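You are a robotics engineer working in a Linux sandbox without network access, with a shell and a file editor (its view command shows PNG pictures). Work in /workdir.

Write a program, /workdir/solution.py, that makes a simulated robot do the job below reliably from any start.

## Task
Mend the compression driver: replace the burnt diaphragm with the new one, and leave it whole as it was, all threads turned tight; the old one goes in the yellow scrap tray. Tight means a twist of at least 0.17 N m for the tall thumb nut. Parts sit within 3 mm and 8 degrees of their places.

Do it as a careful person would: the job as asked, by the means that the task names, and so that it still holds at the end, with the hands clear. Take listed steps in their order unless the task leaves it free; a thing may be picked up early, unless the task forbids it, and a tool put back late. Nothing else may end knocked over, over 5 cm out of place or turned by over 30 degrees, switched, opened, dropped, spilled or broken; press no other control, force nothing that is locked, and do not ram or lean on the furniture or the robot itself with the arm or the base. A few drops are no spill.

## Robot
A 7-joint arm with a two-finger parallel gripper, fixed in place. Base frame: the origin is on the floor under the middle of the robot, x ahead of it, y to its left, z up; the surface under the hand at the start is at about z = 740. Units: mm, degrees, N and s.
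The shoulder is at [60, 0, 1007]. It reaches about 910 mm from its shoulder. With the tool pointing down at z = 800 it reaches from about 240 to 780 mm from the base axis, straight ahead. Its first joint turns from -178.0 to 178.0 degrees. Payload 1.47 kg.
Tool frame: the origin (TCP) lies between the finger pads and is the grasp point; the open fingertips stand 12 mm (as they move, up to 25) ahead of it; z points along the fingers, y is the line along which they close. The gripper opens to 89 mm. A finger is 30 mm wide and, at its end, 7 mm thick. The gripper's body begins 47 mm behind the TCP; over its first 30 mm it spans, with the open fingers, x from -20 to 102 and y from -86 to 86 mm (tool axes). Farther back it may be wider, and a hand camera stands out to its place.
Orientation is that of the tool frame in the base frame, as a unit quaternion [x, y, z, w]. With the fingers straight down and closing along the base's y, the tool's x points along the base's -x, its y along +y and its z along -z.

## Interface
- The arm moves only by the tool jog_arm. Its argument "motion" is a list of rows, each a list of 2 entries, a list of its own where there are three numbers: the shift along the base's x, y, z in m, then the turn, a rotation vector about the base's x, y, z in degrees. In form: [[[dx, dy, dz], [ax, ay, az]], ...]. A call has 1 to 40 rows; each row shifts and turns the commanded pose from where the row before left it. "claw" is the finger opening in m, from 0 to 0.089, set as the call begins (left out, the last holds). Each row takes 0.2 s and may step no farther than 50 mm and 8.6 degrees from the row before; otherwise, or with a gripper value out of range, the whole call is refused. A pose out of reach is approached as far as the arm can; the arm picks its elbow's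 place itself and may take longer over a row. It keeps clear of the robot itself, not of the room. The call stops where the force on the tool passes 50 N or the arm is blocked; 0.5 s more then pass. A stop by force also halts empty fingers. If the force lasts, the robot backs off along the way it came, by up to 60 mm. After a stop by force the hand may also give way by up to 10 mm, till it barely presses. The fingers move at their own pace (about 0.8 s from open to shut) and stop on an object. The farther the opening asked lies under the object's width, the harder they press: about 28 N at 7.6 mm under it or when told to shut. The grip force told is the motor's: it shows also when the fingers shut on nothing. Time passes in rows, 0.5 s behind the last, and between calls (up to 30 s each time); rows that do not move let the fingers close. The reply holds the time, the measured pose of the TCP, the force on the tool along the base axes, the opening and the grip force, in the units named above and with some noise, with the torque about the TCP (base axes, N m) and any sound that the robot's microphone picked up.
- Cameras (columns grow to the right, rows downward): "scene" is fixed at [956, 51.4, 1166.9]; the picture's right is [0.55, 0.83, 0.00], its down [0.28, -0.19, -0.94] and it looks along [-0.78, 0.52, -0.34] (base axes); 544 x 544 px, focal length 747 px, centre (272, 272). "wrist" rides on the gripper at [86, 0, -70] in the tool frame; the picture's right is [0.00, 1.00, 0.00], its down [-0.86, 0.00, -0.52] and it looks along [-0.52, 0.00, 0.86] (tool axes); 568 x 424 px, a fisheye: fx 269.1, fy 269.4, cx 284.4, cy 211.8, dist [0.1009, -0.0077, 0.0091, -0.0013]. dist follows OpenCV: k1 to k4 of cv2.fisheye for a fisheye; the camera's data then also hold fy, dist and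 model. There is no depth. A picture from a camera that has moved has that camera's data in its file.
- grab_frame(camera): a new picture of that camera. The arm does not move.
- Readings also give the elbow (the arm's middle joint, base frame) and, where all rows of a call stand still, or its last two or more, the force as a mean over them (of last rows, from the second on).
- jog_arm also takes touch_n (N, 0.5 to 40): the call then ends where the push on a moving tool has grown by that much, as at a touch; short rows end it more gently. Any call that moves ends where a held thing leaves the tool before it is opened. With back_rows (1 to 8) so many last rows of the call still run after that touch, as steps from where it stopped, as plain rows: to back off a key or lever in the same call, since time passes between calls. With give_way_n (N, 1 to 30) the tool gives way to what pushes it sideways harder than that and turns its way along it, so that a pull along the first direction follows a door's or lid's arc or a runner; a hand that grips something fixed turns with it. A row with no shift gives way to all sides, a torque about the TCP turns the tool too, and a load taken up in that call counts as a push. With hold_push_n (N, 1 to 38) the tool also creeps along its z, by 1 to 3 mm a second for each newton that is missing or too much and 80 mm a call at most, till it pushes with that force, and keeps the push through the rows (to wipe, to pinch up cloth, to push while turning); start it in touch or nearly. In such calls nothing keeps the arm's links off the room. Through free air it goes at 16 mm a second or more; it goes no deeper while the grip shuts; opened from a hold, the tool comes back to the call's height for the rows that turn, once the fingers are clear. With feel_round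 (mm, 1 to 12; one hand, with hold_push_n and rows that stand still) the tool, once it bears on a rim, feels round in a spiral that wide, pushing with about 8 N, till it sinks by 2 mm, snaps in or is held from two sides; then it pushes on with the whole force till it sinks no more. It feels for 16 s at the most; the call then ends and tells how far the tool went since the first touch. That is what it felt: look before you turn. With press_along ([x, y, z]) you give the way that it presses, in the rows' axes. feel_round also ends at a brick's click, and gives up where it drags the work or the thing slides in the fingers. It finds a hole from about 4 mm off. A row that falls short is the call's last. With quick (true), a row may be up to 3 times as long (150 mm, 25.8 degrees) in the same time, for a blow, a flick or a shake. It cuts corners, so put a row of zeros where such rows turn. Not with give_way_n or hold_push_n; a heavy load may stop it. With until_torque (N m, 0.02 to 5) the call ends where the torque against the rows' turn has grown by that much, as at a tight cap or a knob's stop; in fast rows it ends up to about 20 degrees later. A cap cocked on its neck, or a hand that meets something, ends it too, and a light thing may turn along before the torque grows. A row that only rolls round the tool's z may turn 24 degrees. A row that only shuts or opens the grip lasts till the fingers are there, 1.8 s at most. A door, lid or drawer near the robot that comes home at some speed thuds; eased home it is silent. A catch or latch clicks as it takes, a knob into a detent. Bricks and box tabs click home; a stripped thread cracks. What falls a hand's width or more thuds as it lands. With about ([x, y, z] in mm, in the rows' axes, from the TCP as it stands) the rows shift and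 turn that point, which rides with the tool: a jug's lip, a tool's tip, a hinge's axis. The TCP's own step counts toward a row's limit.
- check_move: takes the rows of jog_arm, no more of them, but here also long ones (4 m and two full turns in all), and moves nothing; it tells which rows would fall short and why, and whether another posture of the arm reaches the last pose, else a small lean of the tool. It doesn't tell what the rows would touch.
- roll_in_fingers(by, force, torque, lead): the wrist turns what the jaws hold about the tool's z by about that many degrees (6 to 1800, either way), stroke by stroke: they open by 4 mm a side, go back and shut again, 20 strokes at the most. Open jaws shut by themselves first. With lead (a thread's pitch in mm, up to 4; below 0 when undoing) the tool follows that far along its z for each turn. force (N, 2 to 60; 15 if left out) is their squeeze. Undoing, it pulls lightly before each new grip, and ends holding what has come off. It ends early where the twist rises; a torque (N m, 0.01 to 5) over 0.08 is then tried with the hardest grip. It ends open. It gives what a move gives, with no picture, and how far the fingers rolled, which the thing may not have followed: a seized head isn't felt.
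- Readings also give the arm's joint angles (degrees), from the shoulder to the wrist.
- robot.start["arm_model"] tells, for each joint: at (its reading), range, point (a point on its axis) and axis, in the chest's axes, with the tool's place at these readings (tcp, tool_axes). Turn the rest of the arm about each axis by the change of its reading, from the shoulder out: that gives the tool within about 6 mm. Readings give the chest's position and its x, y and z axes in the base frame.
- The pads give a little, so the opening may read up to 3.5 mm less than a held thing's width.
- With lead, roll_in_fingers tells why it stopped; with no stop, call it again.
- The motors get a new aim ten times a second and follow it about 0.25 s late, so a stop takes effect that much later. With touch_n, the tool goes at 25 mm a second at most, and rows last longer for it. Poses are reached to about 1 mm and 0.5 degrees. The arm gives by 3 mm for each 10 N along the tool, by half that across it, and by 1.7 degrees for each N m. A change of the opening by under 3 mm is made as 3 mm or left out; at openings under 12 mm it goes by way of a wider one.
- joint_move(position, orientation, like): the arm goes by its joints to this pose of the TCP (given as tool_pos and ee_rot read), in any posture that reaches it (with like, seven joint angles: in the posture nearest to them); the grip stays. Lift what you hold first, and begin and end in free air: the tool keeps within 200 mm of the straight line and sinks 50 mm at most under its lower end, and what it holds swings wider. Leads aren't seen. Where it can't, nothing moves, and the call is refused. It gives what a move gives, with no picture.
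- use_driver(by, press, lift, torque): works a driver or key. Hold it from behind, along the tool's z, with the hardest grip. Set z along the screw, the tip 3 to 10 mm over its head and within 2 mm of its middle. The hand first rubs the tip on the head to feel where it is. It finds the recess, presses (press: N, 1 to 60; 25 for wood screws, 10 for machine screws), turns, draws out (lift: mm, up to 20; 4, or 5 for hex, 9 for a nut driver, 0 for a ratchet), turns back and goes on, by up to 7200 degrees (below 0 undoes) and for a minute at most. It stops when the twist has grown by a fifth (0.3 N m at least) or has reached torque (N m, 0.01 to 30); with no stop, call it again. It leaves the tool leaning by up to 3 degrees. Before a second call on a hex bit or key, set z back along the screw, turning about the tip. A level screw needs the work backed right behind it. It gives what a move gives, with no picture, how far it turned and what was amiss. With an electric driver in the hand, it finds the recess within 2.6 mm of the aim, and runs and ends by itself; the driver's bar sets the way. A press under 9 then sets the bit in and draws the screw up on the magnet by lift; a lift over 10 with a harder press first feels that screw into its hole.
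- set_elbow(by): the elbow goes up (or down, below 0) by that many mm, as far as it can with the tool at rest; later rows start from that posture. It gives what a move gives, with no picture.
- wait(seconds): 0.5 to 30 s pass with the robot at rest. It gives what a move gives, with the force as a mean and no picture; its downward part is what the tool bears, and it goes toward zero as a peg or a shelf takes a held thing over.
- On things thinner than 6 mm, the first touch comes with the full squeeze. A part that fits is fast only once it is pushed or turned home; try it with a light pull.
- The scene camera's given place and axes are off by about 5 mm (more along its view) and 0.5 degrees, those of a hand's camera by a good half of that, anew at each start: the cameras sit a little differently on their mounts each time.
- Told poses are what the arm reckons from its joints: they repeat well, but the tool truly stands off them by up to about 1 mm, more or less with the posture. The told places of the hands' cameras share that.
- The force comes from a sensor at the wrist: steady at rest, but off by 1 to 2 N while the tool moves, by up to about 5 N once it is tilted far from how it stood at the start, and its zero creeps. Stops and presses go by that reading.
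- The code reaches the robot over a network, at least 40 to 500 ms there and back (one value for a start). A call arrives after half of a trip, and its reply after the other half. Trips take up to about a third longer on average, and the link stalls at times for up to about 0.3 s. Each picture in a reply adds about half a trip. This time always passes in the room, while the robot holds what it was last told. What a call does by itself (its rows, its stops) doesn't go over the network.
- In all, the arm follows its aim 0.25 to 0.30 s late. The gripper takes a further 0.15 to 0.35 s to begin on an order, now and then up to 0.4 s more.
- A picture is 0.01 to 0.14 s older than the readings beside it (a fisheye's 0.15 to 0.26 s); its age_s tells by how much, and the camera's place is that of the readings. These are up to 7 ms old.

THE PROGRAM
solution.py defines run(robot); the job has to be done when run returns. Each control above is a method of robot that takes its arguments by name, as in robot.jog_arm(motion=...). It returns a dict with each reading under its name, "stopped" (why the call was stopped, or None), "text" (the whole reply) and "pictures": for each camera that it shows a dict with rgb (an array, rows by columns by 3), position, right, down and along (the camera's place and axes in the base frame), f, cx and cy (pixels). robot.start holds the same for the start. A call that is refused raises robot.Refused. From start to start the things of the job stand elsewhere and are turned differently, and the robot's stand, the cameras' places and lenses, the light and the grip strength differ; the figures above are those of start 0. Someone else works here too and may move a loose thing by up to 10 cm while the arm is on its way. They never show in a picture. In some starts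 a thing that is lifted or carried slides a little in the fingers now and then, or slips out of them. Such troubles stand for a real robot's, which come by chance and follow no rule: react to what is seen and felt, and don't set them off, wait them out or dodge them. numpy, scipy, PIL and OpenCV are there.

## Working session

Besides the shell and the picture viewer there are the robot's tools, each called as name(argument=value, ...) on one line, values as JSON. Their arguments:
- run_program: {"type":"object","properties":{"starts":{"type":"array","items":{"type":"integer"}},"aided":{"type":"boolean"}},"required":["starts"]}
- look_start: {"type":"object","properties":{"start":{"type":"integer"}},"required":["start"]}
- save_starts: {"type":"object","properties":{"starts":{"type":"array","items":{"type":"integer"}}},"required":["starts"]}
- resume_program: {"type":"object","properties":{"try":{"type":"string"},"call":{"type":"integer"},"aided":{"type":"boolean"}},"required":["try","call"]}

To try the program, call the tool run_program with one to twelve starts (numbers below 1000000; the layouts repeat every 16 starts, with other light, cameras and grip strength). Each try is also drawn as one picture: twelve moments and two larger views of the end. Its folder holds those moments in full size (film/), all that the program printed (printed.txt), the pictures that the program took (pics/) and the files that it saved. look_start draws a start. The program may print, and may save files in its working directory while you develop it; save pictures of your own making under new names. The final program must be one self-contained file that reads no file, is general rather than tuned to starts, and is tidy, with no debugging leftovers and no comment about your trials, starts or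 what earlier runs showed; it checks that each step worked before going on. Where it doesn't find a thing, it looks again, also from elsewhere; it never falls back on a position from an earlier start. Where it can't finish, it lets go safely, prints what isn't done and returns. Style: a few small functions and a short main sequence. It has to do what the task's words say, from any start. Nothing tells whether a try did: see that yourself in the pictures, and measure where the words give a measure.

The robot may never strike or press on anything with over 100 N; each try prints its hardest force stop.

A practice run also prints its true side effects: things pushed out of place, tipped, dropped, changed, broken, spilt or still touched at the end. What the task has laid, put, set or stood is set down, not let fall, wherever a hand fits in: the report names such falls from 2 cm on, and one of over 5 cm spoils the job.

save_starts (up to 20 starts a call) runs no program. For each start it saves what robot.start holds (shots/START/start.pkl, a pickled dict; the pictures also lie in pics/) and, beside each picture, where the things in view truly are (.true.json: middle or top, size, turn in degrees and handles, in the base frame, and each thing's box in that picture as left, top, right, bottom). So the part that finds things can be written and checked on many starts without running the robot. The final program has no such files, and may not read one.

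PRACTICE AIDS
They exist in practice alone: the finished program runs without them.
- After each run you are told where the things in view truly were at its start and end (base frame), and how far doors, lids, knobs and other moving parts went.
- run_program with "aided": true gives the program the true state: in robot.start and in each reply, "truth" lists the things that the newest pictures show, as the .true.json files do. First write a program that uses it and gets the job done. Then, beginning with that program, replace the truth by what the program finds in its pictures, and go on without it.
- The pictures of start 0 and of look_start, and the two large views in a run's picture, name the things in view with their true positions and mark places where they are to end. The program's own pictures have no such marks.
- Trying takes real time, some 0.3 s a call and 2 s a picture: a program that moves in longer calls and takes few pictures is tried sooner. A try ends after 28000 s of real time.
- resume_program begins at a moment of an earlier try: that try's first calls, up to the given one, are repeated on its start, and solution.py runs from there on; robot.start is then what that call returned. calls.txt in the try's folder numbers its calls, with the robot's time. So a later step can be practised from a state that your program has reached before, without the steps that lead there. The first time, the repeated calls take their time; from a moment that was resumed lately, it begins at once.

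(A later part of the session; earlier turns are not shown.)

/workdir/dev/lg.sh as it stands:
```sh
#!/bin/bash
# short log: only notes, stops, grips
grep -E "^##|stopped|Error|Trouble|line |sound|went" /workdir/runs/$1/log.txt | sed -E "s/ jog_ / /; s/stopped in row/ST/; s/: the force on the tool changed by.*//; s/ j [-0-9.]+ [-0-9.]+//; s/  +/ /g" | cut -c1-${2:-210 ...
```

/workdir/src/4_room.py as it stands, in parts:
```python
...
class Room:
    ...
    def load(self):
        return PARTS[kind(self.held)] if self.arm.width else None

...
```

```bash
cd /workdir; dev/lg.sh 019_start0 200 | grep -v "^[0-9]* picture" | head -150
```

```text
## ===== find the things 0.0
## ===== find the driver 50.5
## calib [330.12 519.27 790. 0. 0. 0. ] [330.95 518.83 740.51 -0. -0. 41.81 -2.12 -0.41 0. 0.01 0.15 -0.1 ] 0.8
54 79.8 [0.0, 0.0, -23.0] 0 {'touch_n': 3.0} -> [331.0, 518.3, 851.8] 131.8 F [-0.1, -0.2, 0.3] M [-0.02, 0.01, 0.0] g 0.0 22.6 ST 8
## level 740.1 [-2.12 -0.41 0.41 0.01 0.15 -0.1 ]
## ===== find the plate 80.6
## plate [-25.15 431.93 740.38 0. 0. -0.23] 0.83
## ===== take off nut 1 96.5
## locate nut 1 guess [333.55 565.41 798.1 0. 0. 0. ] rough [333.05 567.91 790.1 0. 0. 0. ] fit [333.68 565.69 797.77 0. -0. -0. ] 0.8
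## off nut 1 2304.0 axis [335.49 565.81 858.1 ] seen [333.68 565.69 797.77 0. -0. -0. ] stud [333.55 565.41 740.1 ]
## hold nut 1 [ -0. -0. -55. 0. 0. 0.] -> [ 0.75 0.37 -55.26 -0.45 0.45 0. ] 0.85
## square [ 0.99 0.65 -55.29 -0. 0. 0.01] 0.88
98 208.6 [0.0, 0.0, -21.0] 0 {'touch_n': 3.0} -> [3.2, 458.9, 804.0] 95.2 F [-0.1, -0.1, 0.0] M [0.0, -0.02, 0.0] g 24.8 28.4 ST 10
## approach nut 1 [0.01 0.5 0.41]
## locate nut 1 guess [ 2.32 459.66 748.71 -0.17 0.15 95.2 ] rough [ 1.82 460.66 740.1 0. 0. 0. ] fit [ 2.8 459.41 747.84 0. -0. 95.2 ] 0.78
## ===== take off nut 3 225.9
## locate nut 3 guess [328.35 472.25 798.1 0. 0. 0. ] rough [329.35 473.25 790.1 0. 0. 0. ] fit [328.42 472.62 797.97 -0. 0. 0. ] 0.78
## off nut 3 2304.0 axis [329. 471.45 858.1 ] seen [328.42 472.62 797.97 -0. 0. 0. ] stud [328.35 472.25 740.1 ]
## hold nut 3 [ -0. -0. -55. 0. 0. 0.] -> [ 0.05 0.19 -53.2 -0.25 0.59 0. ] 0.85
## square [ 0.37 0.36 -53.25 -0. 0. 0. ] 0.82
140 332.1 [0.0, 0.0, -21.0] 0 {'touch_n': 3.0} -> [-51.8, 405.1, 802.0] 105.2 F [-0.4, -0.3, 0.7] M [0.02, -0.06, 0.01] g 24.4 28.0 ST 10
## approach nut 3 [0.53 0.82 0.45]
## locate nut 3 guess [-52.31 405.27 748.75 -0.09 0.07 105.21] rough [-52.81 404.77 740.1 0. 0. 0. ] fit [-52.38 404.02 748.2 0. 0. 105.21] 0.76
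## ===== take off nut 2 349.7
## locate nut 2 guess [284.37 521.43 798.1 0. 0. 0. ] rough [285.37 522.43 790.1 0. 0. 0. ] fit [284.28 521.33 798.11 -0. -0. -0. ] 0.77
## off nut 2 2304.0 axis [284.03 520.83 858.1 ] seen [284.28 521.33 798.11 -0. -0. -0. ] stud [284.37 521.43 740.1 ]
## hold nut 2 [ -0. -0. -55. 0. 0. 0.] -> [ -0.16 0.35 -54.25 -0.26 0.35 0.01] 0.67
## square [ 0.04 0.55 -54.27 -0. 0. 0.01] 0.7
183 455.6 [0.0, 0.0, -21.0] 0 {'touch_n': 3.0} -> [-52.2, 460.4, 803.0] 105.2 F [0.0, -0.1, 0.1] M [0.02, 0.0, -0.01] g 24.8 28.3 ST 10
## approach nut 2 [-0.19 0.74 0.43]
## locate nut 2 guess [-52.74 460.29 748.73 -0. -0. 105.21] rough [-51.74 461.29 740.1 0. 0. 0. ] fit [-52.61 459.9 747.71 -0. 0. 105.21] 0.7
## ===== take off nut 4 473.1
## locate nut 4 guess [377.53 516.23 798.1 0. 0. 0. ] rough [377.03 517.23 790.1 0. 0. 0. ] fit [377.39 516.57 798.19 0. 0. -0. ] 0.79
## off nut 4 2304.0 axis [377.21 516.53 858.1 ] seen [377.39 516.57 798.19 0. 0. -0. ] stud [377.53 516.23 740.1 ]
## hold nut 4 [ -0. -0. -55. 0. 0. 0.] -> [ -0.1 0.26 -53.65 -0.25 0.76 0. ] 0.85
## square [ 0.2 0.44 -53.78 -0. 0. 0. ] 0.82
227 586.9 [0.0, 0.0, -21.0] 0 {'touch_n': 3.0} -> [2.6, 403.9, 801.7] 100.1 F [-0.4, -0.3, 0.9] M [0.04, -0.03, -0.02] g 24.4 27.5 ST 10
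## approach nut 4 [-0.11 -0.3 -0.38]
## locate nut 4 guess [ 2.13 404.02 747.92 -0. -0. 100.14] rough [ 3.13 405.02 740.1 0. 0. 0. ] fit [ 2.19 403.56 748.43 0. 0. 100.14] 0.77
## ===== take off the cover 604.5
## free [228.95 398.83 740.1 ] 96.25
## locate cover guess [330.95 518.83 790.1 0. 0. 41.81] rough [330.45 518.33 790.1 0. 0. 0. ] fit [331. 518.7 790.22 0. -0. 41.94] 0.76
## take cover [331. 518.7 838.82 0. -0. 62.41] 0.96 0.96
## hold cover [ 0.47 0.32 -48.49 -0.16 -0.04 -20.58] -> [ 0.52 0.36 -47.78 -0.28 0.25 -20.83] 0.77
## square [ 0.6 0.35 -47.75 -0. 0. -20.86] 0.77
261 655.5 [0.0, 0.0, -9.0] 0 {'touch_n': 3.0} -> [229.1, 397.9, 789.1] 65.6 F [-0.4, 0.1, -1.0] M [-0.02, -0.05, -0.01] g 36.1 28.0 ST 4
## approach cover [ 0.07 -0.24 1.25]
## locate cover guess [229.08 398.51 741.35 -0.1 -0.06 44.74] rough [228.58 398.01 740.1 0. 0. 0. ] fit [229.1 398.67 740.21 -0. 0. 45.05] 0.76
## ===== scrap the burnt diaphragm 675.6
## tray [501.44 475.41 740.1 0. 0. 0. ]
## locate burnt diaphragm guess [330.95 518.83 790.1 0. 0. 41.81] rough [330.45 519.83 790.1 0. 0. 0. ] fit [330.89 518.96 790.13 0. -0. -48.01] 0.8
## take burnt diaphragm [330.89 518.96 814.33 0. -0. 122.44] 0.96 0.96
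## tray [500.94 476.41 740.1 0. 0. 0. ]
## hold burnt diaphragm [ 0.61 -0.63 -23.87 -0.21 0.15 -170.27] -> [ -0.38 0.06 -23.9 -0.2 1.22 -170.24] 0.8
## square [ 0.29 0.11 -23.23 -0. 0. -170.43] 0.78
307 742.3 [0.0, 0.0, -9.0] 0 {'touch_n': 3.0} -> [501.5, 476.6, 768.0] -64.7 F [-0.1, -0.5, 0.9] M [0.09, -0.06, 0.0] g 55.9 27.5 ST 4
## approach burnt diaphragm [ 0.79 -0.02 0.67]
## locate burnt diaphragm guess [ 501.75 476.43 744.77 0.1 -0.06 -235.11] rough [501.25 477.43 740.1 0. 0. 0. ] fit [ 501.28 476.45 744.27 0. -0. -235.09] 0.82
## ===== put in the new diaphragm 759.0
## locate driver guess [330.95 518.83 740.1 0. 0. 41.81] rough [330.45 518.33 740.1 0. 0. 0. ] fit [330.94 518.58 740.33 -0. -0. 41.89] 0.79
## seat [330.94 518.58 790.1 0. 0. 131.89]
## locate new diaphragm guess [143.12 493.37 740. 0. 0. 0. ] rough [144.12 497.37 740.1 0. 0. 0. ] fit [143.77 494.93 740.56 -0. -0. 68.76] 0.84
## take new diaphragm [143.77 494.93 764.76 -0. -0. -29.61] 0.71 0.97
## hold new diaphragm [ -0.18 -0.05 -24.74 -0.03 0.11 98.41] -> [ 0.06 0.7 -24.54 -0.71 1.49 98.79] 0.87
## square [ 0.76 0.86 -24. 0. 0. 98.5 ] 0.79
354 824.5 [0.0, 0.0, -15.0] 0 {'touch_n': 3.0} -> [330.7, 518.3, 815.3] 33.2 F [0.6, 0.5, 1.2] M [0.08, 0.01, 0.0] g 55.9 27.9 ST 7
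## approach new diaphragm [-0.07 0.86 1.2 ]
## locate new diaphragm guess [330.96 519.47 791.3 0.07 -0.22 131.74] rough [328.96 518.97 790.1 0. 0. 0. ] fit [330.61 518.34 790.67 -0. -0. 132.1 ] 0.78
## ===== put the cover back 842.8
## locate cover guess [229.1 398.67 740.21 -0. 0. 45.05] rough [228.6 398.17 740.1 0. 0. 0. ] fit [229. 398.7 740.31 -0. 0. 44.92] 0.75
## take cover [229. 398.7 788.91 -0. 0. -37.97] 0.96 0.96
## hold cover [ 0.05 -0.14 -48.39 0.03 0.25 82.99] -> [ -0.17 -0.15 -48.37 -0.16 0.57 82.71] 0.67
## square [ -0.07 -0.16 -48.31 -0. 0. 82.84] 0.6
385 882.5 [0.0, 0.0, -26.0] 0 {'touch_n': 3.0} -> [331.4, 518.8, 838.8] -41.1 F [-0.2, -0.9, -1.0] M [0.12, -0.02, -0.01] g 35.6 27.8 ST 13
## approach cover [0.3 0.15 0.39]
## locate cover guess [331.15 518.76 790.49 0.04 0.11 41.73] rough [330.65 518.26 790.1 0. 0. 0. ] fit [331.35 518.86 790.3 -0. -0. 41.84] 0.79
## ===== screw on nut 1 900.0
## locate nut 1 guess [ 2.8 459.41 747.84 0. -0. 95.2 ] rough [ 3.8 460.41 740.1 0. 0. 0. ] fit [ 2.45 459.39 747.88 0. 0. 95.2 ] 0.81
## take nut 1 [ 2.45 459.39 802.88 0. 0. -12.86] 0.96 0.97
## hold nut 1 [ 0.12 0.14 -53.52 -0.01 0.11 108.3 ] -> [ 0.93 -0.02 -53.6 0.01 0.37 108.3 ] 0.88
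## square [ 1.19 -0.08 -53.57 -0. 0. 108.3 ] 0.88
414 939.5 [0.0, 0.0, -13.0] 0 {'touch_n': 3.0} -> [334.5, 565.8, 856.2] -151.9 F [0.0, -0.3, 0.8] M [0.07, -0.01, -0.01] g 24.8 27.4 ST 6
## approach nut 1 [-0.06 0.15 -0.47]
## start -0.47 [334.5 565.1 856.1] [-1.8 -1.97 5.23]
434 1018.5 [0.0, 0.0, 0.0] -288 {'until_torque': 0.12, 'claw': 0.0128} -> [333.4, 565.0, 854.3] 112.8 F [0.1, -0.5, 0.5] M [0.09, -0.03, -0.11] g 24.4 28.2 ST 8: the torque grew by the amount asked; t
## on nut 1 2111.34 1 axis [333.75 564.35 853.41] goal [333.47 565.16 798.1 0. 0. 0. ]
## locate nut 1 guess [333.47 565.16 798.1 0. 0. 0. ] rough [334.47 566.16 790.1 0. 0. 0. ] fit [333.08 565.35 798.45 -0. 0. -0. ] 0.7
## ===== screw on nut 3 1034.7
## locate nut 3 guess [-52.38 404.02 748.2 0. 0. 105.21] rough [-52.88 405.02 740.1 0. 0. 0. ] fit [-52.4 404.13 747.45 0. -0. 105.21] 0.76
## take nut 3 [-52.4 404.13 802.45 0. -0. 105.54] 0.96 0.95
## hold nut 3 [ -0.91 -0.1 -54.25 -0.16 0.02 -1.05] -> [ -0.69 -0.13 -53.29 0.09 -0.26 -1.06] 0.79
## square [ -0.71 -0.14 -53.16 0. -0. -1.06] 0.83
459 1073.4 [0.0, 0.0, -13.0] 0 {'touch_n': 3.0} -> [327.9, 471.9, 856.8] -155.3 F [-0.3, -0.2, 0.7] M [0.05, -0.03, -0.03] g 24.4 27.5 ST 5
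## approach nut 3 [0.09 0.32 0.54]
## start 0.54 [327.8 473.1 856.4] [-1.58 -2.93 6.57]
478 1153.2 [0.0, 0.0, 0.0] -288 {'until_torque': 0.12, 'claw': 0.0128} -> [328.5, 472.0, 854.3] 106.3 F [0.0, -0.5, 0.4] M [0.09, 0.0, -0.09] g 23.9 27.6 ST 9: the torque grew by the amount asked; the
## on nut 3 2114.11 1 axis [329.25 470.94 853.4 ] goal [328.41 472. 798.1 0. 0. 0. ]
## locate nut 3 guess [328.41 472. 798.1 0. 0. 0. ] rough [329.41 473. 790.1 0. 0. 0. ] fit [328.19 472.22 797.85 0. -0. 0. ] 0.77
## ===== screw on nut 2 1169.4
## locate nut 2 guess [-52.61 459.9 747.71 -0. 0. 105.21] rough [-53.11 460.9 740.1 0. 0. 0. ] fit [-52.42 460.25 748.36 0. -0. 105.21] 0.82
## take nut 2 [-52.42 460.25 803.36 0. -0. 103.73] 0.96 0.95
## hold nut 2 [ -0.11 0.44 -55.34 0.02 0.16 1.56] -> [ 0.01 0.25 -54.97 0.48 0.25 1.56] 0.87
## square [ 0.14 -0.02 -54.99 0. 0. 1.56] 0.84
503 1208.0 [0.0, 0.0, -13.0] 0 {'touch_n': 3.0} -> [284.2, 520.6, 858.4] -149.5 F [0.1, 0.0, 1.0] M [0.04, 0.01, -0.03] g 24.4 27.8 ST 6
## approach nut 2 [-0.29 -0.57 0.31]
## start 0.31 [284.3 521.1 858.2] [-1.73 -3.21 5.99]
523 1284.7 [0.0, 0.0, 0.0] -288 {'until_torque': 0.12, 'claw': 0.0128} -> [285.1, 519.9, 854.3] 107.2 F [-1.1, -0.6, 0.5] M [0.1, -0.01, -0.09] g 24.4 28.1 ST 8: the torque grew by the amount asked; t
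## on nut 2 2119.46 1 axis [284.73 519.74 853.39] goal [284.36 521.12 798.1 0. 0. 0. ]
## locate nut 2 guess [284.36 521.12 798.1 0. 0. 0. ] rough [285.36 522.12 790.1 0. 0. 0. ] fit [284.08 520.71 797.81 0. 0. 0. ] 0.74
## ===== screw on nut 4 1301.2
## locate nut 4 guess [ 2.19 403.56 748.43 0. 0. 100.14] rough [ 1.69 404.56 740.1 0. 0. 0. ] fit [ 2.33 403.71 747.6 0. 0. 100.14] 0.78
## take nut 4 [ 2.33 403.71 802.6 0. 0. 98.13] 0.96 0.95
543 1330.4 [374.7, 111.9, 52.4] 104 -> [72.8, 424.9, 911.9] 117.7 F [-0.2, -0.2, 0.1] M [0.02, -0.05, -0.03] g 12.4 0.1 ST 6: the held thing left the tool; the commanded pose is ['heard: thud']
## locate nut 4 guess [ 73.03 424.37 740.1 0. 0. 119.44] rough None fit [ 75.09 425.09 741.09 -0. 0. 119.44] 0.06
## locate nut 4 guess [ 73.03 424.37 740.1 0. 0. 119.44] rough [ 99.53 351.87 740.1 0. 0. 0. ] fit [ 68.69 424.58 744.98 -0. 0. 119.44] 0.04
## locate nut 4 guess [ 99.53 351.87 740.1 0. 0. 119.44] rough [ 94.53 340.87 740.1 0. 0. 0. ] fit [101.07 341.59 736.06 0.03 -5.79 119.44] 0.2
## locate nut 4 guess [ 94.53 340.87 740.1 0. 0. 119.44] rough [100.03 338.87 740.1 0. 0. 0. ] fit [100.48 338.76 734.38 -0. -0. 119.44] 0.19
## locate nut 4 guess [100.03 338.87 740.1 0. 0. 119.44] rough [ 95.03 338.37 740.1 0. 0. 0. ] fit [101.5 342.15 738.49 4.28 -6.42 119.44] 0.24
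## locate nut 4 guess [ 95.03 338.37 740.1 0. 0. 119.44] rough [100.53 337.87 740.1 0. 0. 0. ] fit [101.32 338.09 737.13 -0. 0. 119.44] 0.18
```

View /workdir/runs/019_start0/film.png

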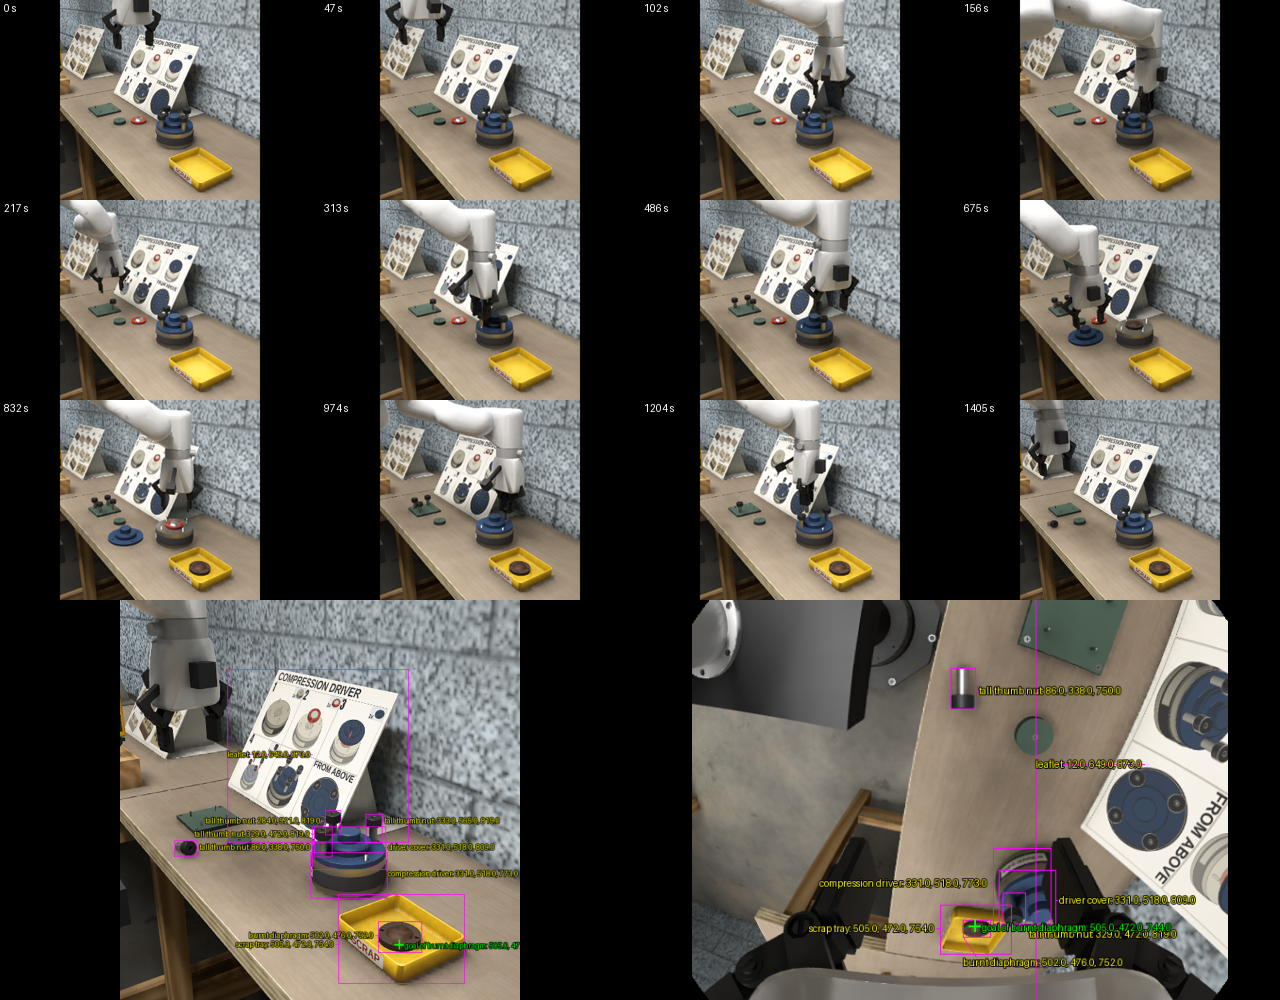

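```bash
cd /workdir && dev/lg.sh 019_start3 200 | awk '/===== screw on nut 1/{f=1} f' | head -60; echo; dev/lg.sh 019_start1 230 | grep -B6 -A14 "left the tool"
```

```text
## ===== screw on nut 1 889.4
## locate nut 1 guess [359.24 102.75 748.41 0. 0. 19.92] rough [360.24 102.25 740.5 0. 0. 0. ] fit [359.11 102.58 747.9 0. 0. 19.92] 0.81
## take nut 1 [359.11 102.58 802.9 0. 0. -86.07] 0.96 0.98
## hold nut 1 [ -0.94 0.31 -55.3 0.25 0.07 105.71] -> [ -0.83 0.02 -54.77 0.78 0.17 105.71] 0.88
## square [ -0.64 -0.38 -54.69 0. 0. 105.71] 0.88
393 929.1 [0.0, 0.0, -13.0] 0 {'touch_n': 3.0} -> [343.0, -271.9, 858.2] 99.8 F [0.3, 0.3, 1.3] M [-0.01, 0.0, -0.01] g 24.3 28.1 ST 6
## approach nut 1 [0.24 0.58 0.01]
## start 0.01 [ 344.1 -272.4 857.9] [0.06 2.75 5.12]
412 1006.2 [0.0, 0.0, 0.0] -288 {'until_torque': 0.12, 'claw': 0.0128} -> [343.8, -272.9, 855.0] -1.8 F [0.2, 0.4, 0.0] M [0.01, 0.07, -0.05] g 24.0 27.5 ST 9: the torque grew by the amount asked; the
## on nut 1 2117.88 1 axis [ 342.91 -272.21 853.79] goal [ 343.24 -273.04 798.5 0. 0. 0. ]
## locate nut 1 guess [ 343.24 -273.04 798.5 0. 0. 0. ] rough [ 344.24 -273.54 790.5 0. 0. 0. ] fit [ 343.67 -272.82 798.44 0. -0. -0. ] 0.82
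## ===== screw on nut 3 1023.9
## locate nut 3 guess [304.89 47.11 748.64 0. 0. 9.76] rough [305.89 48.11 740.5 0. 0. 0. ] fit [304.83 47.16 748.7 -0. 0. 9.76] 0.82
## take nut 3 [304.83 47.16 803.7 -0. 0. 10.9 ] 0.96 0.94
## locate nut 3 guess [304.83 47.16 748.7 -0. 0. 9.76] rough [304.33 46.66 740.5 0. 0. 0. ] fit [304.76 47.06 748.28 -0. 0. 9.76] 0.84
## take nut 3 [304.76 47.06 803.28 -0. 0. 10.88] 0.96 0.94
## locate nut 3 guess [304.76 47.06 748.28 -0. 0. 9.76] rough [304.26 46.56 740.5 0. 0. 0. ] fit [304.82 47.11 748.4 -0. -0. 9.76] 0.86
## take nut 3 [304.82 47.11 803.4 -0. -0. 10.89] 0.96 0.94
## locate nut 3 guess [304.82 47.11 748.4 -0. -0. 9.76] rough [304.32 46.61 740.5 0. 0. 0. ] fit [304.78 47.02 748.05 -0. -0. 9.76] 0.78
## take nut 3 [304.78 47.02 803.05 -0. -0. 10.87] 0.96 0.94
## locate nut 3 guess [304.78 47.02 748.05 -0. -0. 9.76] rough [304.28 46.52 740.5 0. 0. 0. ] fit [304.88 47.19 748.09 -0. 0. 9.76] 0.83
## take nut 3 [304.88 47.19 803.09 -0. 0. 10.91] 0.96 0.94
## locate nut 3 guess [304.88 47.19 748.09 -0. 0. 9.76] rough [304.38 46.69 740.5 0. 0. 0. ] fit [304.83 47.2 748.3 -0. -0. 9.76] 0.86
## take nut 3 [304.83 47.2 803.3 -0. -0. 10.91] 0.96 0.94
## locate nut 3 guess [304.83 47.2 748.3 -0. -0. 9.76] rough [304.33 46.7 740.5 0. 0. 0. ] fit [304.85 47.22 747.78 -0. 0. 9.76] 0.81

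445 1159.2 [0.0, 0.0, 0.0] -288 {'until_torque': 0.12, 'claw': 0.0128} -> [157.9, 473.5, 853.8] 116.4 F [-1.1, 0.8, 1.0] M [0.02, 0.01, -0.06] g 24.3 27.7 ST 9: the torque grew by the amount asked; the commanded p 
## on nut 3 2121.85 1 axis [157.11 473.64 853.48] goal [158.19 472.13 798.2 0. 0. 0. ]
## locate nut 3 guess [158.19 472.13 798.2 0. 0. 0. ] rough [159.19 473.13 790.2 0. 0. 0. ] fit [158.26 472.53 798.66 0. 0. -0. ] 0.82
## ===== screw on nut 2 1176.1
## locate nut 2 guess [-202.36 558.87 748.4 -0. -0. 115.07] rough [-202.86 559.87 740.2 0. 0. 0. ] fit [-202.37 558.96 748.38 -0. -0. 115.07] 0.81
## take nut 2 [-202.37 558.96 803.38 -0. -0. 115.14] 0.96 0.95
467 1210.3 [306.1, -47.2, 52.5] 114 -> [47.5, 519.1, 913.0] -151.0 F [0.2, -0.9, 0.0] M [0.11, 0.05, -0.02] g 12.5 0.0 ST 17: the held thing left the tool; the commanded pose is ['heard: thud']
## locate nut 2 guess [ 47.92 518.81 740.2 0. 0. 208.55] rough [ 12.92 527.31 740.2 0. 0. 0. ] fit [ 45.2 521.31 739.81 -4.81 -4.45 208.55] 0.06
## locate nut 2 guess [ 12.92 527.31 740.2 0. 0. 208.55] rough [ 12.42 528.31 740.2 0. 0. 0. ] fit [ 13.13 526.49 740.05 -0. -0. 208.55] 0.77
## take nut 2 [ 13.13 526.49 795.05 -0. -0. 95.09] 0.96 0.96
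## hold nut 2 [ -0.39 0.59 -54.75 0.08 -0.08 113.6 ] -> [ 1.12 0.27 -58.45 0.46 -0.39 113.61] 0.85
## square [ 0.59 -0.1 -58.75 0. -0. 113.61] 0.93
491 1263.0 [0.0, 0.0, -13.0] 0 {'touch_n': 3.0} -> [105.7, 512.0, 862.9] -130.9 F [0.5, -0.5, 0.6] M [0.01, 0.06, 0.0] g 24.8 27.1 ST 5
## approach nut 2 [0.02 0.16 0.95]
## start 0.95 [105.6 512.1 862.7] [0.84 0.25 4.98]
510 1344.5 [0.0, 0.0, 0.0] -288 {'until_torque': 0.12, 'claw': 0.0128} -> [105.7, 512.2, 853.7] 130.8 F [0.9, -0.9, 0.5] M [0.09, 0.1, -0.13] g 24.0 27.7 ST 9: the torque grew by the amount asked; the commanded p 
## on nut 2 2114.13 1 axis [105.95 511.7 853.5 ] goal [105.23 511.46 798.2 0. 0. 0. ]
## locate nut 2 guess [105.23 511.46 798.2 0. 0. 0. ] rough [106.23 512.46 790.2 0. 0. 0. ] fit [105.96 512.01 798.51 -0. -0. 0. ] 0.77
## ===== screw on nut 4 1361.3
## locate nut 4 guess [-147.19 504.25 748.23 -0. -0. 110.11] rough [-147.69 505.25 740.2 0. 0. 0. ] fit [-147.13 504.36 748.47 -0. 0. 110.11] 0.84
## take nut 4 [-147.13 504.36 803.47 -0. 0. 112.33] 0.96 0.95
```

```bash
cd /workdir && for s in 1 2; do dev/lg.sh 019_start$s 330 | grep -E "tight|## on|## start|## off"; done; for s in 0 1 2 3; do dev/lg.sh 019_start$s 330 | grep -E "## square" | cut -c1-70 | awk -v s=$s '{printf "%s ", $0; if (NR%2==0) print ""}'; echo; done
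```

```text
## off nut 1 2304.0 axis [146.16 565.46 858.2 ] seen [145.38 565.36 798.67 -0. 0. 0. ] stud [144.91 565.41 740.2 ]
## off nut 3 2304.0 axis [157.73 472.66 858.2 ] seen [158.3 472.76 798.51 -0. -0. -0. ] stud [158.57 473.12 740.2 ]
## off nut 2 2304.0 axis [105.14 511.26 858.2 ] seen [105.61 512.34 798.18 -0. -0. 0. ] stud [105.59 512.43 740.2 ]
## off nut 4 2304.0 axis [196.78 524.32 858.2 ] seen [197.62 525.32 798.37 0. -0. 0. ] stud [197.88 526.09 740.2 ]
## start 0.51 [144.9 564.7 858.4] [-0.29 -4.76 6.29]
## on nut 1 2112.82 1 axis [145.9 564.41 853.5 ] goal [144.56 564.42 798.2 0. 0. 0. ]
## start 0.54 [158.7 472.5 857.5] [-1.29 -3.74 7.22]
## on nut 3 2121.85 1 axis [157.11 473.64 853.48] goal [158.19 472.13 798.2 0. 0. 0. ]
## start 0.95 [105.6 512.1 862.7] [0.84 0.25 4.98]
## on nut 2 2114.13 1 axis [105.95 511.7 853.5 ] goal [105.23 511.46 798.2 0. 0. 0. ]
## start 0.44 [198.1 524.9 857.3] [ 2.51 -2.73 5.36]
## on nut 4 2119.91 1 axis [197.35 524.68 853.49] goal [197.53 525.09 798.2 0. 0. 0. ]
## ===== tighten nut 1 1501.4
## tight nut 1 -0.02 [0.07 0.11 0.13 0.16 0.2 0.19 0.25 0.23 0.26]
## ===== tighten nut 3 1531.7
## tight nut 3 -0.02 [0.09 0.12 0.15 0.18 0.2 0.19 0.18 0.15 0.09 0.16 0.23 0.25 0.29]
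## ===== tighten nut 2 1557.8
## tight nut 2 -0.0 [0.08 0.07 0.09 0.1 0.12 0.19 0.22 0.28 0.31]
## ===== tighten nut 4 1580.9
## tight nut 4 -0.02 [0.09 0.14 0.16 0.15 0.14 0.09 0.12 0.22 0.25 0.27]
## off nut 1 2304.0 axis [275.19 545.43 857.2 ] seen [275.82 546.68 796.97 0. -0. 0. ] stud [275.73 546.75 739.2 ]
## off nut 3 2304.0 axis [320.27 465.05 857.2 ] seen [319.97 464.59 797.85 0. 0. -0. ] stud [319.78 464.5 739.2 ]
## off nut 2 2461.33 axis [256.8 484.23 857.2 ] seen [256.93 483.97 798.39 -0. 0. -0. ] stud [256.63 483.6 739.2 ]
## off nut 4 2304.0 axis [337.91 527.18 857.2 ] seen [339.54 526.49 798.08 -0. -0. 0. ] stud [338.88 527.65 739.2 ]
## start 0.98 [277.3 546.7 858.7] [-0.49 -2.61 4.99]
## on nut 1 2118.97 1 axis [276.99 546.62 852.49] goal [277.03 546.62 797.2 0. 0. 0. ]
## start 1.14 [319.6 463.4 858.3] [ 0.11 -2.73 5.38]
## on nut 3 2120.3 1 axis [319.31 464.6 852.49] goal [319.42 463.51 797.2 0. 0. 0. ]
## start 1.16 [256.8 483.6 857.5] [-1.34 -5.05 4.51]
## on nut 2 2113.36 1 axis [255.64 482.79 852.5 ] goal [256.67 483.87 797.2 0. 0. 0. ]
## start 0.96 [340.4 525.7 858.7] [-0.48 -2.08 5.24]
## on nut 4 2122.03 1 axis [341.1 525.71 852.48] goal [339.78 526.26 797.2 0. 0. 0. ]
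## ===== tighten nut 1 1606.3
## tight nut 1 0.01 [0.06 0.07 0.11 0.13 0.18 0.19 0.15 0.14 0.06 0.1 0.15 0.25 0.24]
## ===== tighten nut 3 1644.7
## tight nut 3 -0.01 [0.11 0.14 0.19 0.12 0.1 0.1 0.16 0.21 0.24 0.3 ]
## ===== tighten nut 2 1672.0
## tight nut 2 -0.0 [0.05 0.1 0.11 0.16 0.17 0.22 0.21 0.34 0.3 ]
## ===== tighten nut 4 1697.8
## tight nut 4 -0.0 [0.17 0.14 0.08 0.14 0.24 0.25]
## square [ 0.99 0.65 -55.29 -0. 0. 0.01] 0.88 ## square [ 0.37 0.36 -53.25 -0. 0. 0. ] 0.82 
## square [ 0.04 0.55 -54.27 -0. 0. 0.01] 0.7 ## square [ 0.2 0.44 -53.78 -0. 0. 0. ] 0.82 
## square [ 0.6 0.35 -47.75 -0. 0. -20.86] 0.77 ## square [ 0.29 0.11 -23.23 -0. 0. -170.43] 0.78 
## square [ 0.76 0.86 -24. 0. 0. 98.5 ] 0.79 ## square [ -0.07 -0.16 -48.31 -0. 0. 82.84] 0.6 
## square [ 1.19 -0.08 -53.57 -0. 0. 108.3 ] 0.88 ## square [ -0.71 -0.14 -53.16 0. -0. -1.06] 0.83 
## square [ 0.14 -0.02 -54.99 0. 0. 1.56] 0.84 
## square [ -0.12 -0.41 -52.43 0. 0. 0. ] 0.87 ## square [ -0.13 -0.16 -53.68 0. 0. 0. ] 0.84 
## square [ 0.12 -0.34 -54.53 0. 0. 0. ] 0.82 ## square [ 1.67 -0.09 -51.22 -0. 0. -0. ] 0.58 
## square [ 0.59 0.12 -47.65 0. -0. 84.15] 0.64 ## square [ 0.96 -0.74 -24.65 0. -0. -81.1 ] 0.84 
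## square [ 0.84 -0.63 -23.55 0. 0. 9.9 ] 0.84 ## square [ 0.62 -0.09 -48.44 0. -0. 70.91] 0.55 
## square [ 0.49 -0.02 -54.89 0. -0. 109.84] 0.84 ## square [ 1.06 0.2 -53.96 0. 0. -2.67] 0.97 
## square [ 0.59 -0.1 -58.75 0. -0. 113.61] 0.93 ## square [ 0.39 0.08 -53.86 -0. -0. -2.57] 0.94 

## square [ 1.18 0.03 -55.67 0. -0. -0. ] 0.2 ## square [ 0.82 0.11 -55.15 -0. 0. 0. ] 0.8 
## square [ -0.11 -0.06 -54.82 -0. 0. 0. ] 0.35 ## square [ 0.55 0.34 -55.26 -0. 0. -0. ] 0.77 
## square [ -0.92 0.22 -49.26 0. -0. 112.08] 0.74 ## square [ 0.14 -0.1 -25.75 0. 0. 97.78] 0.8 
## square [ 0.53 0.31 -23.17 -0. 0. 5.87] 0.8 ## square [ -0.5 0.09 -48.78 -0. 0. 121.87] 0.66 
## square [ 0. -0.13 -55.72 0. -0. 0.32] 0.88 ## square [ -0.25 0.16 -55.06 -0. -0. 8.23] 0.82 
## square [ 0.21 0.24 -54.44 0. 0. -2.36] 0.79 ## square [ 0.23 -0.05 -55.74 -0. -0. 107.59] 0.92 

## square [ 1.03 -0.52 -54.09 0. 0. -0. ] 0.79 ## square [ 0.83 -0.24 -53.95 0. 0. 0. ] 0.85 
## square [ 0.77 -0.34 -54.1 0. 0. 0.01] 0.76 ## square [ 0.23 -0.27 -56.38 0. 0. 0.01] 0.82 
## square [ -0.04 -0.14 -47.6 -0. 0. 59.48] 0.72 ## square [ 0.59 0.13 -22.99 -0. 0. 3.99] 0.84 
## square [ 0.51 -0.46 -23.81 -0. 0. -101.54] 0.78 ## square [ 0.24 0.09 -48.5 0. 0. 71.03] 0.79 
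## square [ 0.24 0.01 -48.22 -0. 0. 71.19] 0.76 ## square [ -0.64 -0.38 -54.69 0. 0. 105.71] 0.88 
```

```bash
cd /workdir && awk '/===== screw on nut 3/{f=1} f' runs/019_start3/log.txt | grep -v picture | cut -c1-190 | sed -n 8,24p; echo; awk '/===== screw on nut 4/{f=1} f' runs/019_start0/log.txt | cut -c1-220 | sed -n 8,26p; dev/lg.sh 019_start3 200 | grep -A8 "take cover" | tail -24
```

```text
427 1043.1 jog_ [-23.2, 38.7, -17.9] -110 {'claw': 0.0358} -> [310.4, 37.8, 835.0] 40.6 F [0.3, 0.4, -0.2] M [-0.05, 0.03, -0.02] g 35.6 0.1 j 70.9 -90.6  ["out of reach, approached as far a
428 1044.2 jog_ [0.0, 0.0, 0.0] 0  -> [310.4, 37.9, 835.0] 40.6 F [0.3, 0.4, -0.16] M [-0.06, 0.03, -0.01] g 35.6 0.1 j 70.9 -90.7  
429 1045.0 jog_ [-3.9, 6.5, 0.0] 0  -> [310.4, 37.9, 835.0] 40.6 F [0.3, 0.4, -0.2] M [-0.05, 0.04, -0.02] g 35.6 0.0 j 70.9 -90.7  ["out of reach, approached as far as the arm can: row 1 (r
430 1045.9 jog_ [-3.9, 6.5, 0.0] 0  -> [310.4, 37.9, 835.0] 40.6 F [0.2, 0.6, -0.2] M [-0.08, 0.02, -0.01] g 35.6 0.2 j 70.9 -90.7  ["out of reach, approached as far as the arm can: row 1 (r
431 1046.8 jog_ [-0.0, -0.0, -24.0] 0 {'touch_n': 4} -> [310.4, 37.9, 835.0] 40.6 F [0.2, 0.4, -0.3] M [-0.05, 0.02, -0.01] g 35.6 0.1 j 70.9 -90.7  ["out of reach, approached as far as the 
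432 1048.8 jog_ [0.0, 0.0, 0.0] 0 {'claw': 0.0128} -> [310.4, 37.9, 835.0] 40.6 F [0.29, 0.4, -0.18] M [-0.03, 0.01, -0.01] g 12.4 0.0 j 70.9 -90.7  
433 1050.9 jog_ [0.0, 0.0, 0.0] 0 {'claw': 0.0358} -> [310.4, 37.9, 835.0] 40.6 F [0.29, 0.4, -0.19] M [-0.04, 0.02, -0.02] g 35.6 0.1 j 70.9 -90.7  
434 1051.7 jog_ [-5.6, 9.3, -7.3] 0  -> [310.4, 37.9, 835.0] 40.6 F [0.1, 0.4, -0.2] M [-0.05, 0.01, -0.01] g 35.6 0.1 j 70.9 -90.7  ["out of reach, approached as far as the arm can: row 1 (
435 1056.8 jog_ [4.0, 24.7, 8.0] -110 {'claw': 0.07} -> [314.4, 61.6, 842.9] -69.6 F [0.3, 0.5, -0.2] M [-0.06, 0.04, -0.01] g 70.5 0.0 j 70.1 27.0  
436 1057.9 jog_ [0.0, 0.0, 0.0] 0  -> [314.4, 61.6, 842.9] -69.4 F [0.26, 0.36, -0.17] M [-0.04, 0.03, -0.02] g 70.5 0.0 j 70.1 26.8  
438 1064.4 jog_ [13.5, -53.0, 2.8] 220  -> [328.9, 12.7, 845.3] 131.3 F [0.3, 0.3, -0.2] M [-0.04, 0.04, -0.01] g 70.5 0.1 j 66.8 -175.5  ["out of reach, approached as far as the arm can: ro
439 1065.4 jog_ [0.0, 0.0, 0.0] 0  -> [328.8, 12.6, 845.3] 131.2 F [0.34, 0.33, -0.17] M [-0.05, 0.05, -0.01] g 70.5 0.1 j 66.9 -175.4  
## locate nut 3 guess [304.83  47.16 748.7   -0.     0.     9.76] rough [304.33  46.66 740.5    0.     0.     0.  ] fit [304.76  47.06 748.28  -0.     0.     9.76] 0.84
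## take nut 3 [304.76  47.06 803.28  -0.     0.    10.88] 0.96 0.94
441 1070.5 jog_ [-24.0, 34.5, -18.0] -110 {'claw': 0.0358} -> [312.0, 35.4, 837.0] 57.5 F [0.4, 0.3, -0.2] M [-0.04, 0.05, -0.01] g 35.6 0.1 j 69.8 -101.2  ["out of reach, approached as far 
442 1071.5 jog_ [0.0, 0.0, 0.0] 0  -> [312.1, 35.5, 837.1] 57.6 F [0.49, 0.35, -0.1] M [-0.03, 0.07, -0.01] g 35.6 0.1 j 69.8 -101.3  
443 1072.4 jog_ [-5.1, 8.1, 0.0] 0  -> [312.1, 35.5, 837.1] 57.6 F [0.5, 0.4, 0.0] M [-0.04, 0.05, -0.01] g 35.6 0.0 j 69.8 -101.3  ["out of reach, approached as far as the arm can: row 1 (r

## locate nut 4 guess [  2.19 403.56 748.43   0.     0.   100.14] rough [  1.69 404.56 740.1    0.     0.     0.  ] fit [  2.33 403.71 747.6    0.     0.   100.14] 0.78
## take nut 4 [  2.33 403.71 802.6    0.     0.    98.13] 0.96 0.95
538 1320.9 jog_ [-39.5, -21.1, -18.8] -110 {'claw': 0.0358} -> [1.8, 403.9, 825.3] 98.2 F [-0.2, -0.8, 0.8] M [0.11, -0.04, -0.03] g 35.6 0.0 j 126.6 -3.3  
539 1322.0 jog_ [0.0, 0.0, 0.0] 0  -> [1.9, 403.8, 825.3] 98.3 F [-0.2, -0.65, 0.84] M [0.07, -0.03, -0.03] g 35.6 0.0 j 126.6 -3.3  
540 1324.2 jog_ [-0.0, 0.0, -24.0] 0 {'touch_n': 4} -> [2.1, 404.1, 801.3] 98.3 F [-0.1, -0.7, 1.0] M [0.11, -0.02, -0.03] g 35.6 0.0 j 133.3 -8.0  
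541 1326.6 jog_ [0.0, 0.0, 0.0] 0 {'claw': 0.0128} -> [2.0, 404.3, 801.5] 98.4 F [-0.13, -0.71, 1.18] M [0.11, -0.04, -0.03] g 23.9 27.5 j 133.3 -8.0  
542 1328.7 jog_ [0.0, 0.0, 20.0] 0  -> [2.1, 403.8, 821.7] 98.4 F [-0.2, -0.6, 0.3] M [0.1, -0.05, -0.03] g 23.9 28.2 j 131.0 -3.6  
543 1330.4 jog_ [374.7, 111.9, 52.4] 104  -> [72.8, 424.9, 911.9] 117.7 F [-0.2, -0.2, 0.1] M [0.02, -0.05, -0.03] g 12.4 0.1 j 122.9 -22.9 stopped in row 6: the held thing left the tool; the commanded pose is  ['heard: 
544 1331.4 jog_ [0.0, 0.0, 40.0] 0  -> [73.3, 424.8, 952.6] 117.7 F [-0.3, -0.7, 0.5] M [0.09, -0.05, -0.03] g 12.4 0.0 j 125.1 -19.7  
545 1335.8 jog_ [24.0, 7.3, -124.8] 81 {'claw': 0.07} -> [97.8, 432.1, 827.5] -161.5 F [0.4, -0.2, 0.6] M [0.03, 0.02, -0.04] g 70.4 0.1 j 118.9 -126.4  
546 1337.0 jog_ [0.0, 0.0, 0.0] 0  -> [97.1, 431.9, 827.6] -161.6 F [-0.1, -0.55, 0.43] M [0.05, -0.06, -0.03] g 70.4 0.0 j 118.8 -126.2  
547 picture [('compres', [331.0, 518.0, 773.0], -48.0, 0), ('new dia', [331.0, 518.0, 798.0], 132.0, 0), ('driver ', [331.0, 518.0, 809.0], -48.0, 0), ('tall th', [284.0, 521.0, 819.0], 91.0, 0), ('tall th', [329.0, 472.
548 1344.0 jog_ [-65.5, 8.9, 10.0] -220  -> [30.9, 441.6, 836.3] -21.6 F [0.0, -0.8, 0.6] M [0.13, -0.02, -0.03] g 70.4 0.0 j 114.9 100.5  
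549 1345.1 jog_ [0.0, 0.0, 0.0] 0  -> [31.1, 441.6, 836.5] -21.6 F [0.07, -0.81, 0.51] M [0.11, 0.01, -0.03] g 70.4 0.2 j 114.9 100.4  
550 picture [('compres', [331.0, 518.0, 773.0], -48.0, 0), ('new dia', [331.0, 518.0, 798.0], 132.0, 0), ('driver ', [331.0, 518.0, 809.0], -48.0, 0), ('tall th', [284.0, 521.0, 819.0], 91.0, 0), ('tall th', [329.0, 472.
## locate nut 4 guess [ 73.03 424.37 740.1    0.     0.   119.44] rough None fit [ 75.09 425.09 741.09  -0.     0.   119.44] 0.06
551 1346.7 jog_ [18.6, -7.4, -2.0] 0  -> [49.7, 434.5, 834.1] -21.6 F [0.0, -0.4, 0.7] M [0.06, 0.0, -0.03] g 70.4 0.0 j 113.0 98.6  
552 1347.7 jog_ [0.0, 0.0, 0.0] 0  -> [49.6, 434.8, 834.3] -21.6 F [-0.04, -0.46, 0.6] M [0.07, -0.03, -0.02] g 70.4 0.1 j 113.0 98.7  
553 picture [('compres', [331.0, 518.0, 773.0], -48.0, 0), ('new dia', [331.0, 518.0, 798.0], 132.0, 0), ('driver ', [331.0, 518.0, 809.0], -48.0, 0), ('tall th', [284.0, 521.0, 819.0], 91.0, 0), ('tall th', [329.0, 472.
## take cover [ 315.93 -310.58 839.08 0. -0. -50.51] 0.96 0.96
## hold cover [ -0.3 0.6 -48.32 0.1 0.05 59.21] -> [ -0.12 -0.05 -47.65 -0.09 0.3 59.44] 0.75
## square [ -0.04 -0.14 -47.6 -0. 0. 59.48] 0.72
234 618.6 [0.0, 0.0, -9.0] 0 {'touch_n': 3.0} -> [436.0, -431.6, 789.0] -49.3 F [-0.4, 0.0, 0.3] M [0.03, -0.07, 0.01] g 35.6 28.0 ST 4
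## approach cover [-0.06 -0.47 0.9 ]
## locate cover guess [ 435.83 -431.74 741.4 -0.1 0.05 10.19] rough [ 435.33 -430.74 740.5 0. 0. 0. ] fit [ 436.23 -431.3 740.77 -0. 0. 9.97] 0.76
## ===== scrap the burnt diaphragm 639.7
## tray [ 513.68 -264.59 740.5 0. 0. 174. ]
## locate burnt diaphragm guess [ 315.93 -311.19 790.5 0. 0. 8.57] rough [ 315.43 -308.69 790.5 0. 0. 0. ] fit [ 315.87 -310.56 790.76 -0. -0. -81.22] 0.74
--
## take cover [ 436.01 -430.83 788.88 0. 0. -48.89] 0.96 0.96
## hold cover [ 0.26 0.04 -48.42 0.37 -0.18 70.92] -> [ 0.09 0.1 -48.34 0.34 0.5 70.97] 0.8
## square [ 0.24 0.09 -48.5 0. 0. 71.03] 0.79
357 842.8 [0.0, 0.0, -26.0] 0 {'touch_n': 3.0} -> [316.0, -311.1, 855.1] -74.5 F [-0.1, 0.2, -1.6] M [-0.03, -0.02, 0.01] g 35.9 27.8 ST 5
358 860.1 [0.0, 0.0, 0.0] 0 {'hold_push_n': 6, 'feel_round': 4} -> [317.4, -311.8, 854.6] -74.5 F [-0.07, 0.5, 4.45] M [-0.15, 0.0, 0.02] g 35.9 28.2 ['the tool went since the first touch: [1.3, -0.4,
## approach cover [ 1.87 -1.27 15.6 ]
## hold cover [ 0.24 0.09 -48.5 0. 0. 71.03] -> [ 0.09 0.04 -47.94 -0.04 0.86 71.28] 0.74
## square [ 0.24 0.01 -48.22 -0. 0. 71.19] 0.76
364 869.6 [0.0, 0.0, -26.0] 0 {'touch_n': 3.0} -> [315.3, -310.4, 838.8] -62.3 F [0.1, 0.7, 0.5] M [-0.09, -0.03, 0.02] g 35.9 27.5 ST 13
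```

```bash
cd /workdir && grep -h "out of reach" runs/019_start*/log.txt | sed -E 's/ F \[.*\] g/ g/' | cut -c1-420 | awk 'NR<=4 || NR%12==0' | head -14; grep -c "out of reach" runs/019_start*/log.txt; python3 - <<'EOF'
import pickle,glob,numpy as np
s=pickle.load(open('/workdir/shots/0/start.pkl','rb'))
print(s['arm_model'])
for f in ['v437','v440']:
    r,l=pickle.load(open('/workdir/runs/019_start3/%s.pkl'%f,'rb')); print(l['joint angles'],l['elbow'],l['tool_pos'])
for st in (0,1,2,3):
  print(st,[ (round(pickle.load(open(f,'rb'))[1]['joint angles'][2]),round(pickle.load(open(f,'rb'))[1]['elbow'][2])) for f in sorted(glob.glob('/workdir/runs/019_start%d/v*.pkl'%st))[::6]])
EOF
```

```text
426 1153.4 jog_ [-371.7, -225.4, -57.0] 46  -> [-65.1, 261.3, 884.8] -3.2 g 69.5 0.1 j 140.9 141.7  ["out of reach, approached as far as the arm can: row 15 (row 15: the arm would meet the robot's body; short by 10.0 mm and 1.0 degrees)"]
344 818.8 jog_ [22.9, -66.1, -9.8] 110  -> [420.1, -449.4, 850.2] 49.0 g 70.5 0.0 j 89.0 -139.5  ['out of reach, approached as far as the arm can: row 15 (row 15: joint 1 at its end (1 is at the shoulder); short by 4.0 mm and 5.0 degrees)']
427 1043.1 jog_ [-23.2, 38.7, -17.9] -110 {'claw': 0.0358} -> [310.4, 37.8, 835.0] 40.6 g 35.6 0.1 j 70.9 -90.6  ["out of reach, approached as far as the arm can: row 15 (row 15: the arm would meet the robot's body; short by 3.0 mm and 7.0 degrees)"]
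429 1045.0 jog_ [-3.9, 6.5, 0.0] 0  -> [310.4, 37.9, 835.0] 40.6 g 35.6 0.0 j 70.9 -90.7  ["out of reach, approached as far as the arm can: row 1 (row 1: the arm would meet the robot's body; short by 8.0 mm and 0.0 degrees)"]
445 1074.1 jog_ [-0.0, -0.0, -24.0] 0 {'touch_n': 4} -> [312.1, 35.5, 837.1] 57.6 g 35.6 0.1 j 69.8 -101.3  ["out of reach, approached as far as the arm can: row 1 (row 1: the arm would meet the robot's body; short by 3.0 mm and 0.0 degrees)"]
480 1148.1 jog_ [10.6, -52.4, 0.3] 220  -> [327.5, 18.6, 845.5] 131.6 g 70.5 0.1 j 67.2 -175.2  ["out of reach, approached as far as the arm can: row 25 (row 25: the arm would meet the robot's body; short by 1.0 mm and 3.0 degrees)"]
512 1208.2 jog_ [0.0, 0.0, 114.8] 0  -> [327.0, 16.9, 875.6] 131.3 g 81.5 0.1 j 61.5 -175.5  ["out of reach, approached as far as the arm can: row 2 (row 2: the arm would meet the robot's body; short by 8.0 mm and 0.0 degrees)"]
runs/019_start0/log.txt:0
runs/019_start1/log.txt:0
runs/019_start2/log.txt:1
runs/019_start3/log.txt:35
{'at': [61.21, -2.11, 0.65, 105.37, 0.02, 76.76, -118.13], 'range': [[-175.0, 175.0], [-116.0, 118.0], [-175.0, 175.0], [-3.0, 181.0], [-175.0, 175.0], [-95.0, 178.0], [-175.0, 175.0]], 'point': [[60.0, 0.0, 0.0], [60.0, 0.0, 0.0], [54.8, -9.4, 292.8], [79.6, 36.8, 294.7], [245.2, 346.4, 291.6], [245.2, 346.4, 291.6], [281.1, 413.4, 194.6]], 'axis': [[0.0, 0.0, 1.0], [-0.8764, 0.4817, 0.0], [-0.0177, -0.0322, 0.9993], [-0.8817, 0.4718, -0.0004], [0.4593, 0.8582, -0.2294], [-0.8817, 0.4718, -0.0001], [0.0, -0.0003, -1.0]], 'slides': [False, False, False, False, False, False, False], 'tcp': [281.1, 413.4, 44.8], 'tool_axes': [[-1.0, 0.0004, 0.0], [0.0004, 1.0, -0.0003], [0.0, -0.0003, -1.0]]}
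[-61.9, -96.0, 70.1, 160.0, 73.2, 102.3, 26.8] [-35.0, 281.9, 994.1] [314.4, 61.6, 842.9]
[-62.8, -66.8, 66.9, 160.4, 60.7, 75.7, -175.4] [-17.1, 254.0, 1140.9] [328.8, 12.6, 845.3]
0 [(12, 1302), (9, 1302), (10, 1242), (36, 1281), (67, 1218), (103, 1164), (148, 1298), (152, 1227), (6, 1165), (2, 1167), (13, 1228), (30, 1224), (106, 1243), (142, 1280), (132, 1251), (139, 1238), (113, 1286), (110, 1254)]
1 [(17, 1301), (83, 1221), (80, 1150), (60, 1192), (34, 1190), (71, 1177), (46, 1270), (68, 1271), (48, 1187), (74, 1177), (64, 1276), (37, 1257), (58, 1214), (41, 1283), (78, 1156), (90, 1123)]
2 [(-9, 1302), (34, 1271), (35, 1302), (50, 1297), (66, 1237), (86, 1114), (84, 1185), (82, 1120), (60, 1178), (81, 1182), (110, 1288), (99, 1232), (91, 1190), (96, 1164), (84, 1172), (89, 1100)]
3 [(16, 1301), (-4, 1305), (-25, 1303), (35, 1270), (24, 1288), (150, 1299), (21, 1224), (67, 1260), (118, 1221), (96, 1278), (69, 1249), (76, 1083), (66, 1292), (67, 1141), (67, 1130)]
```

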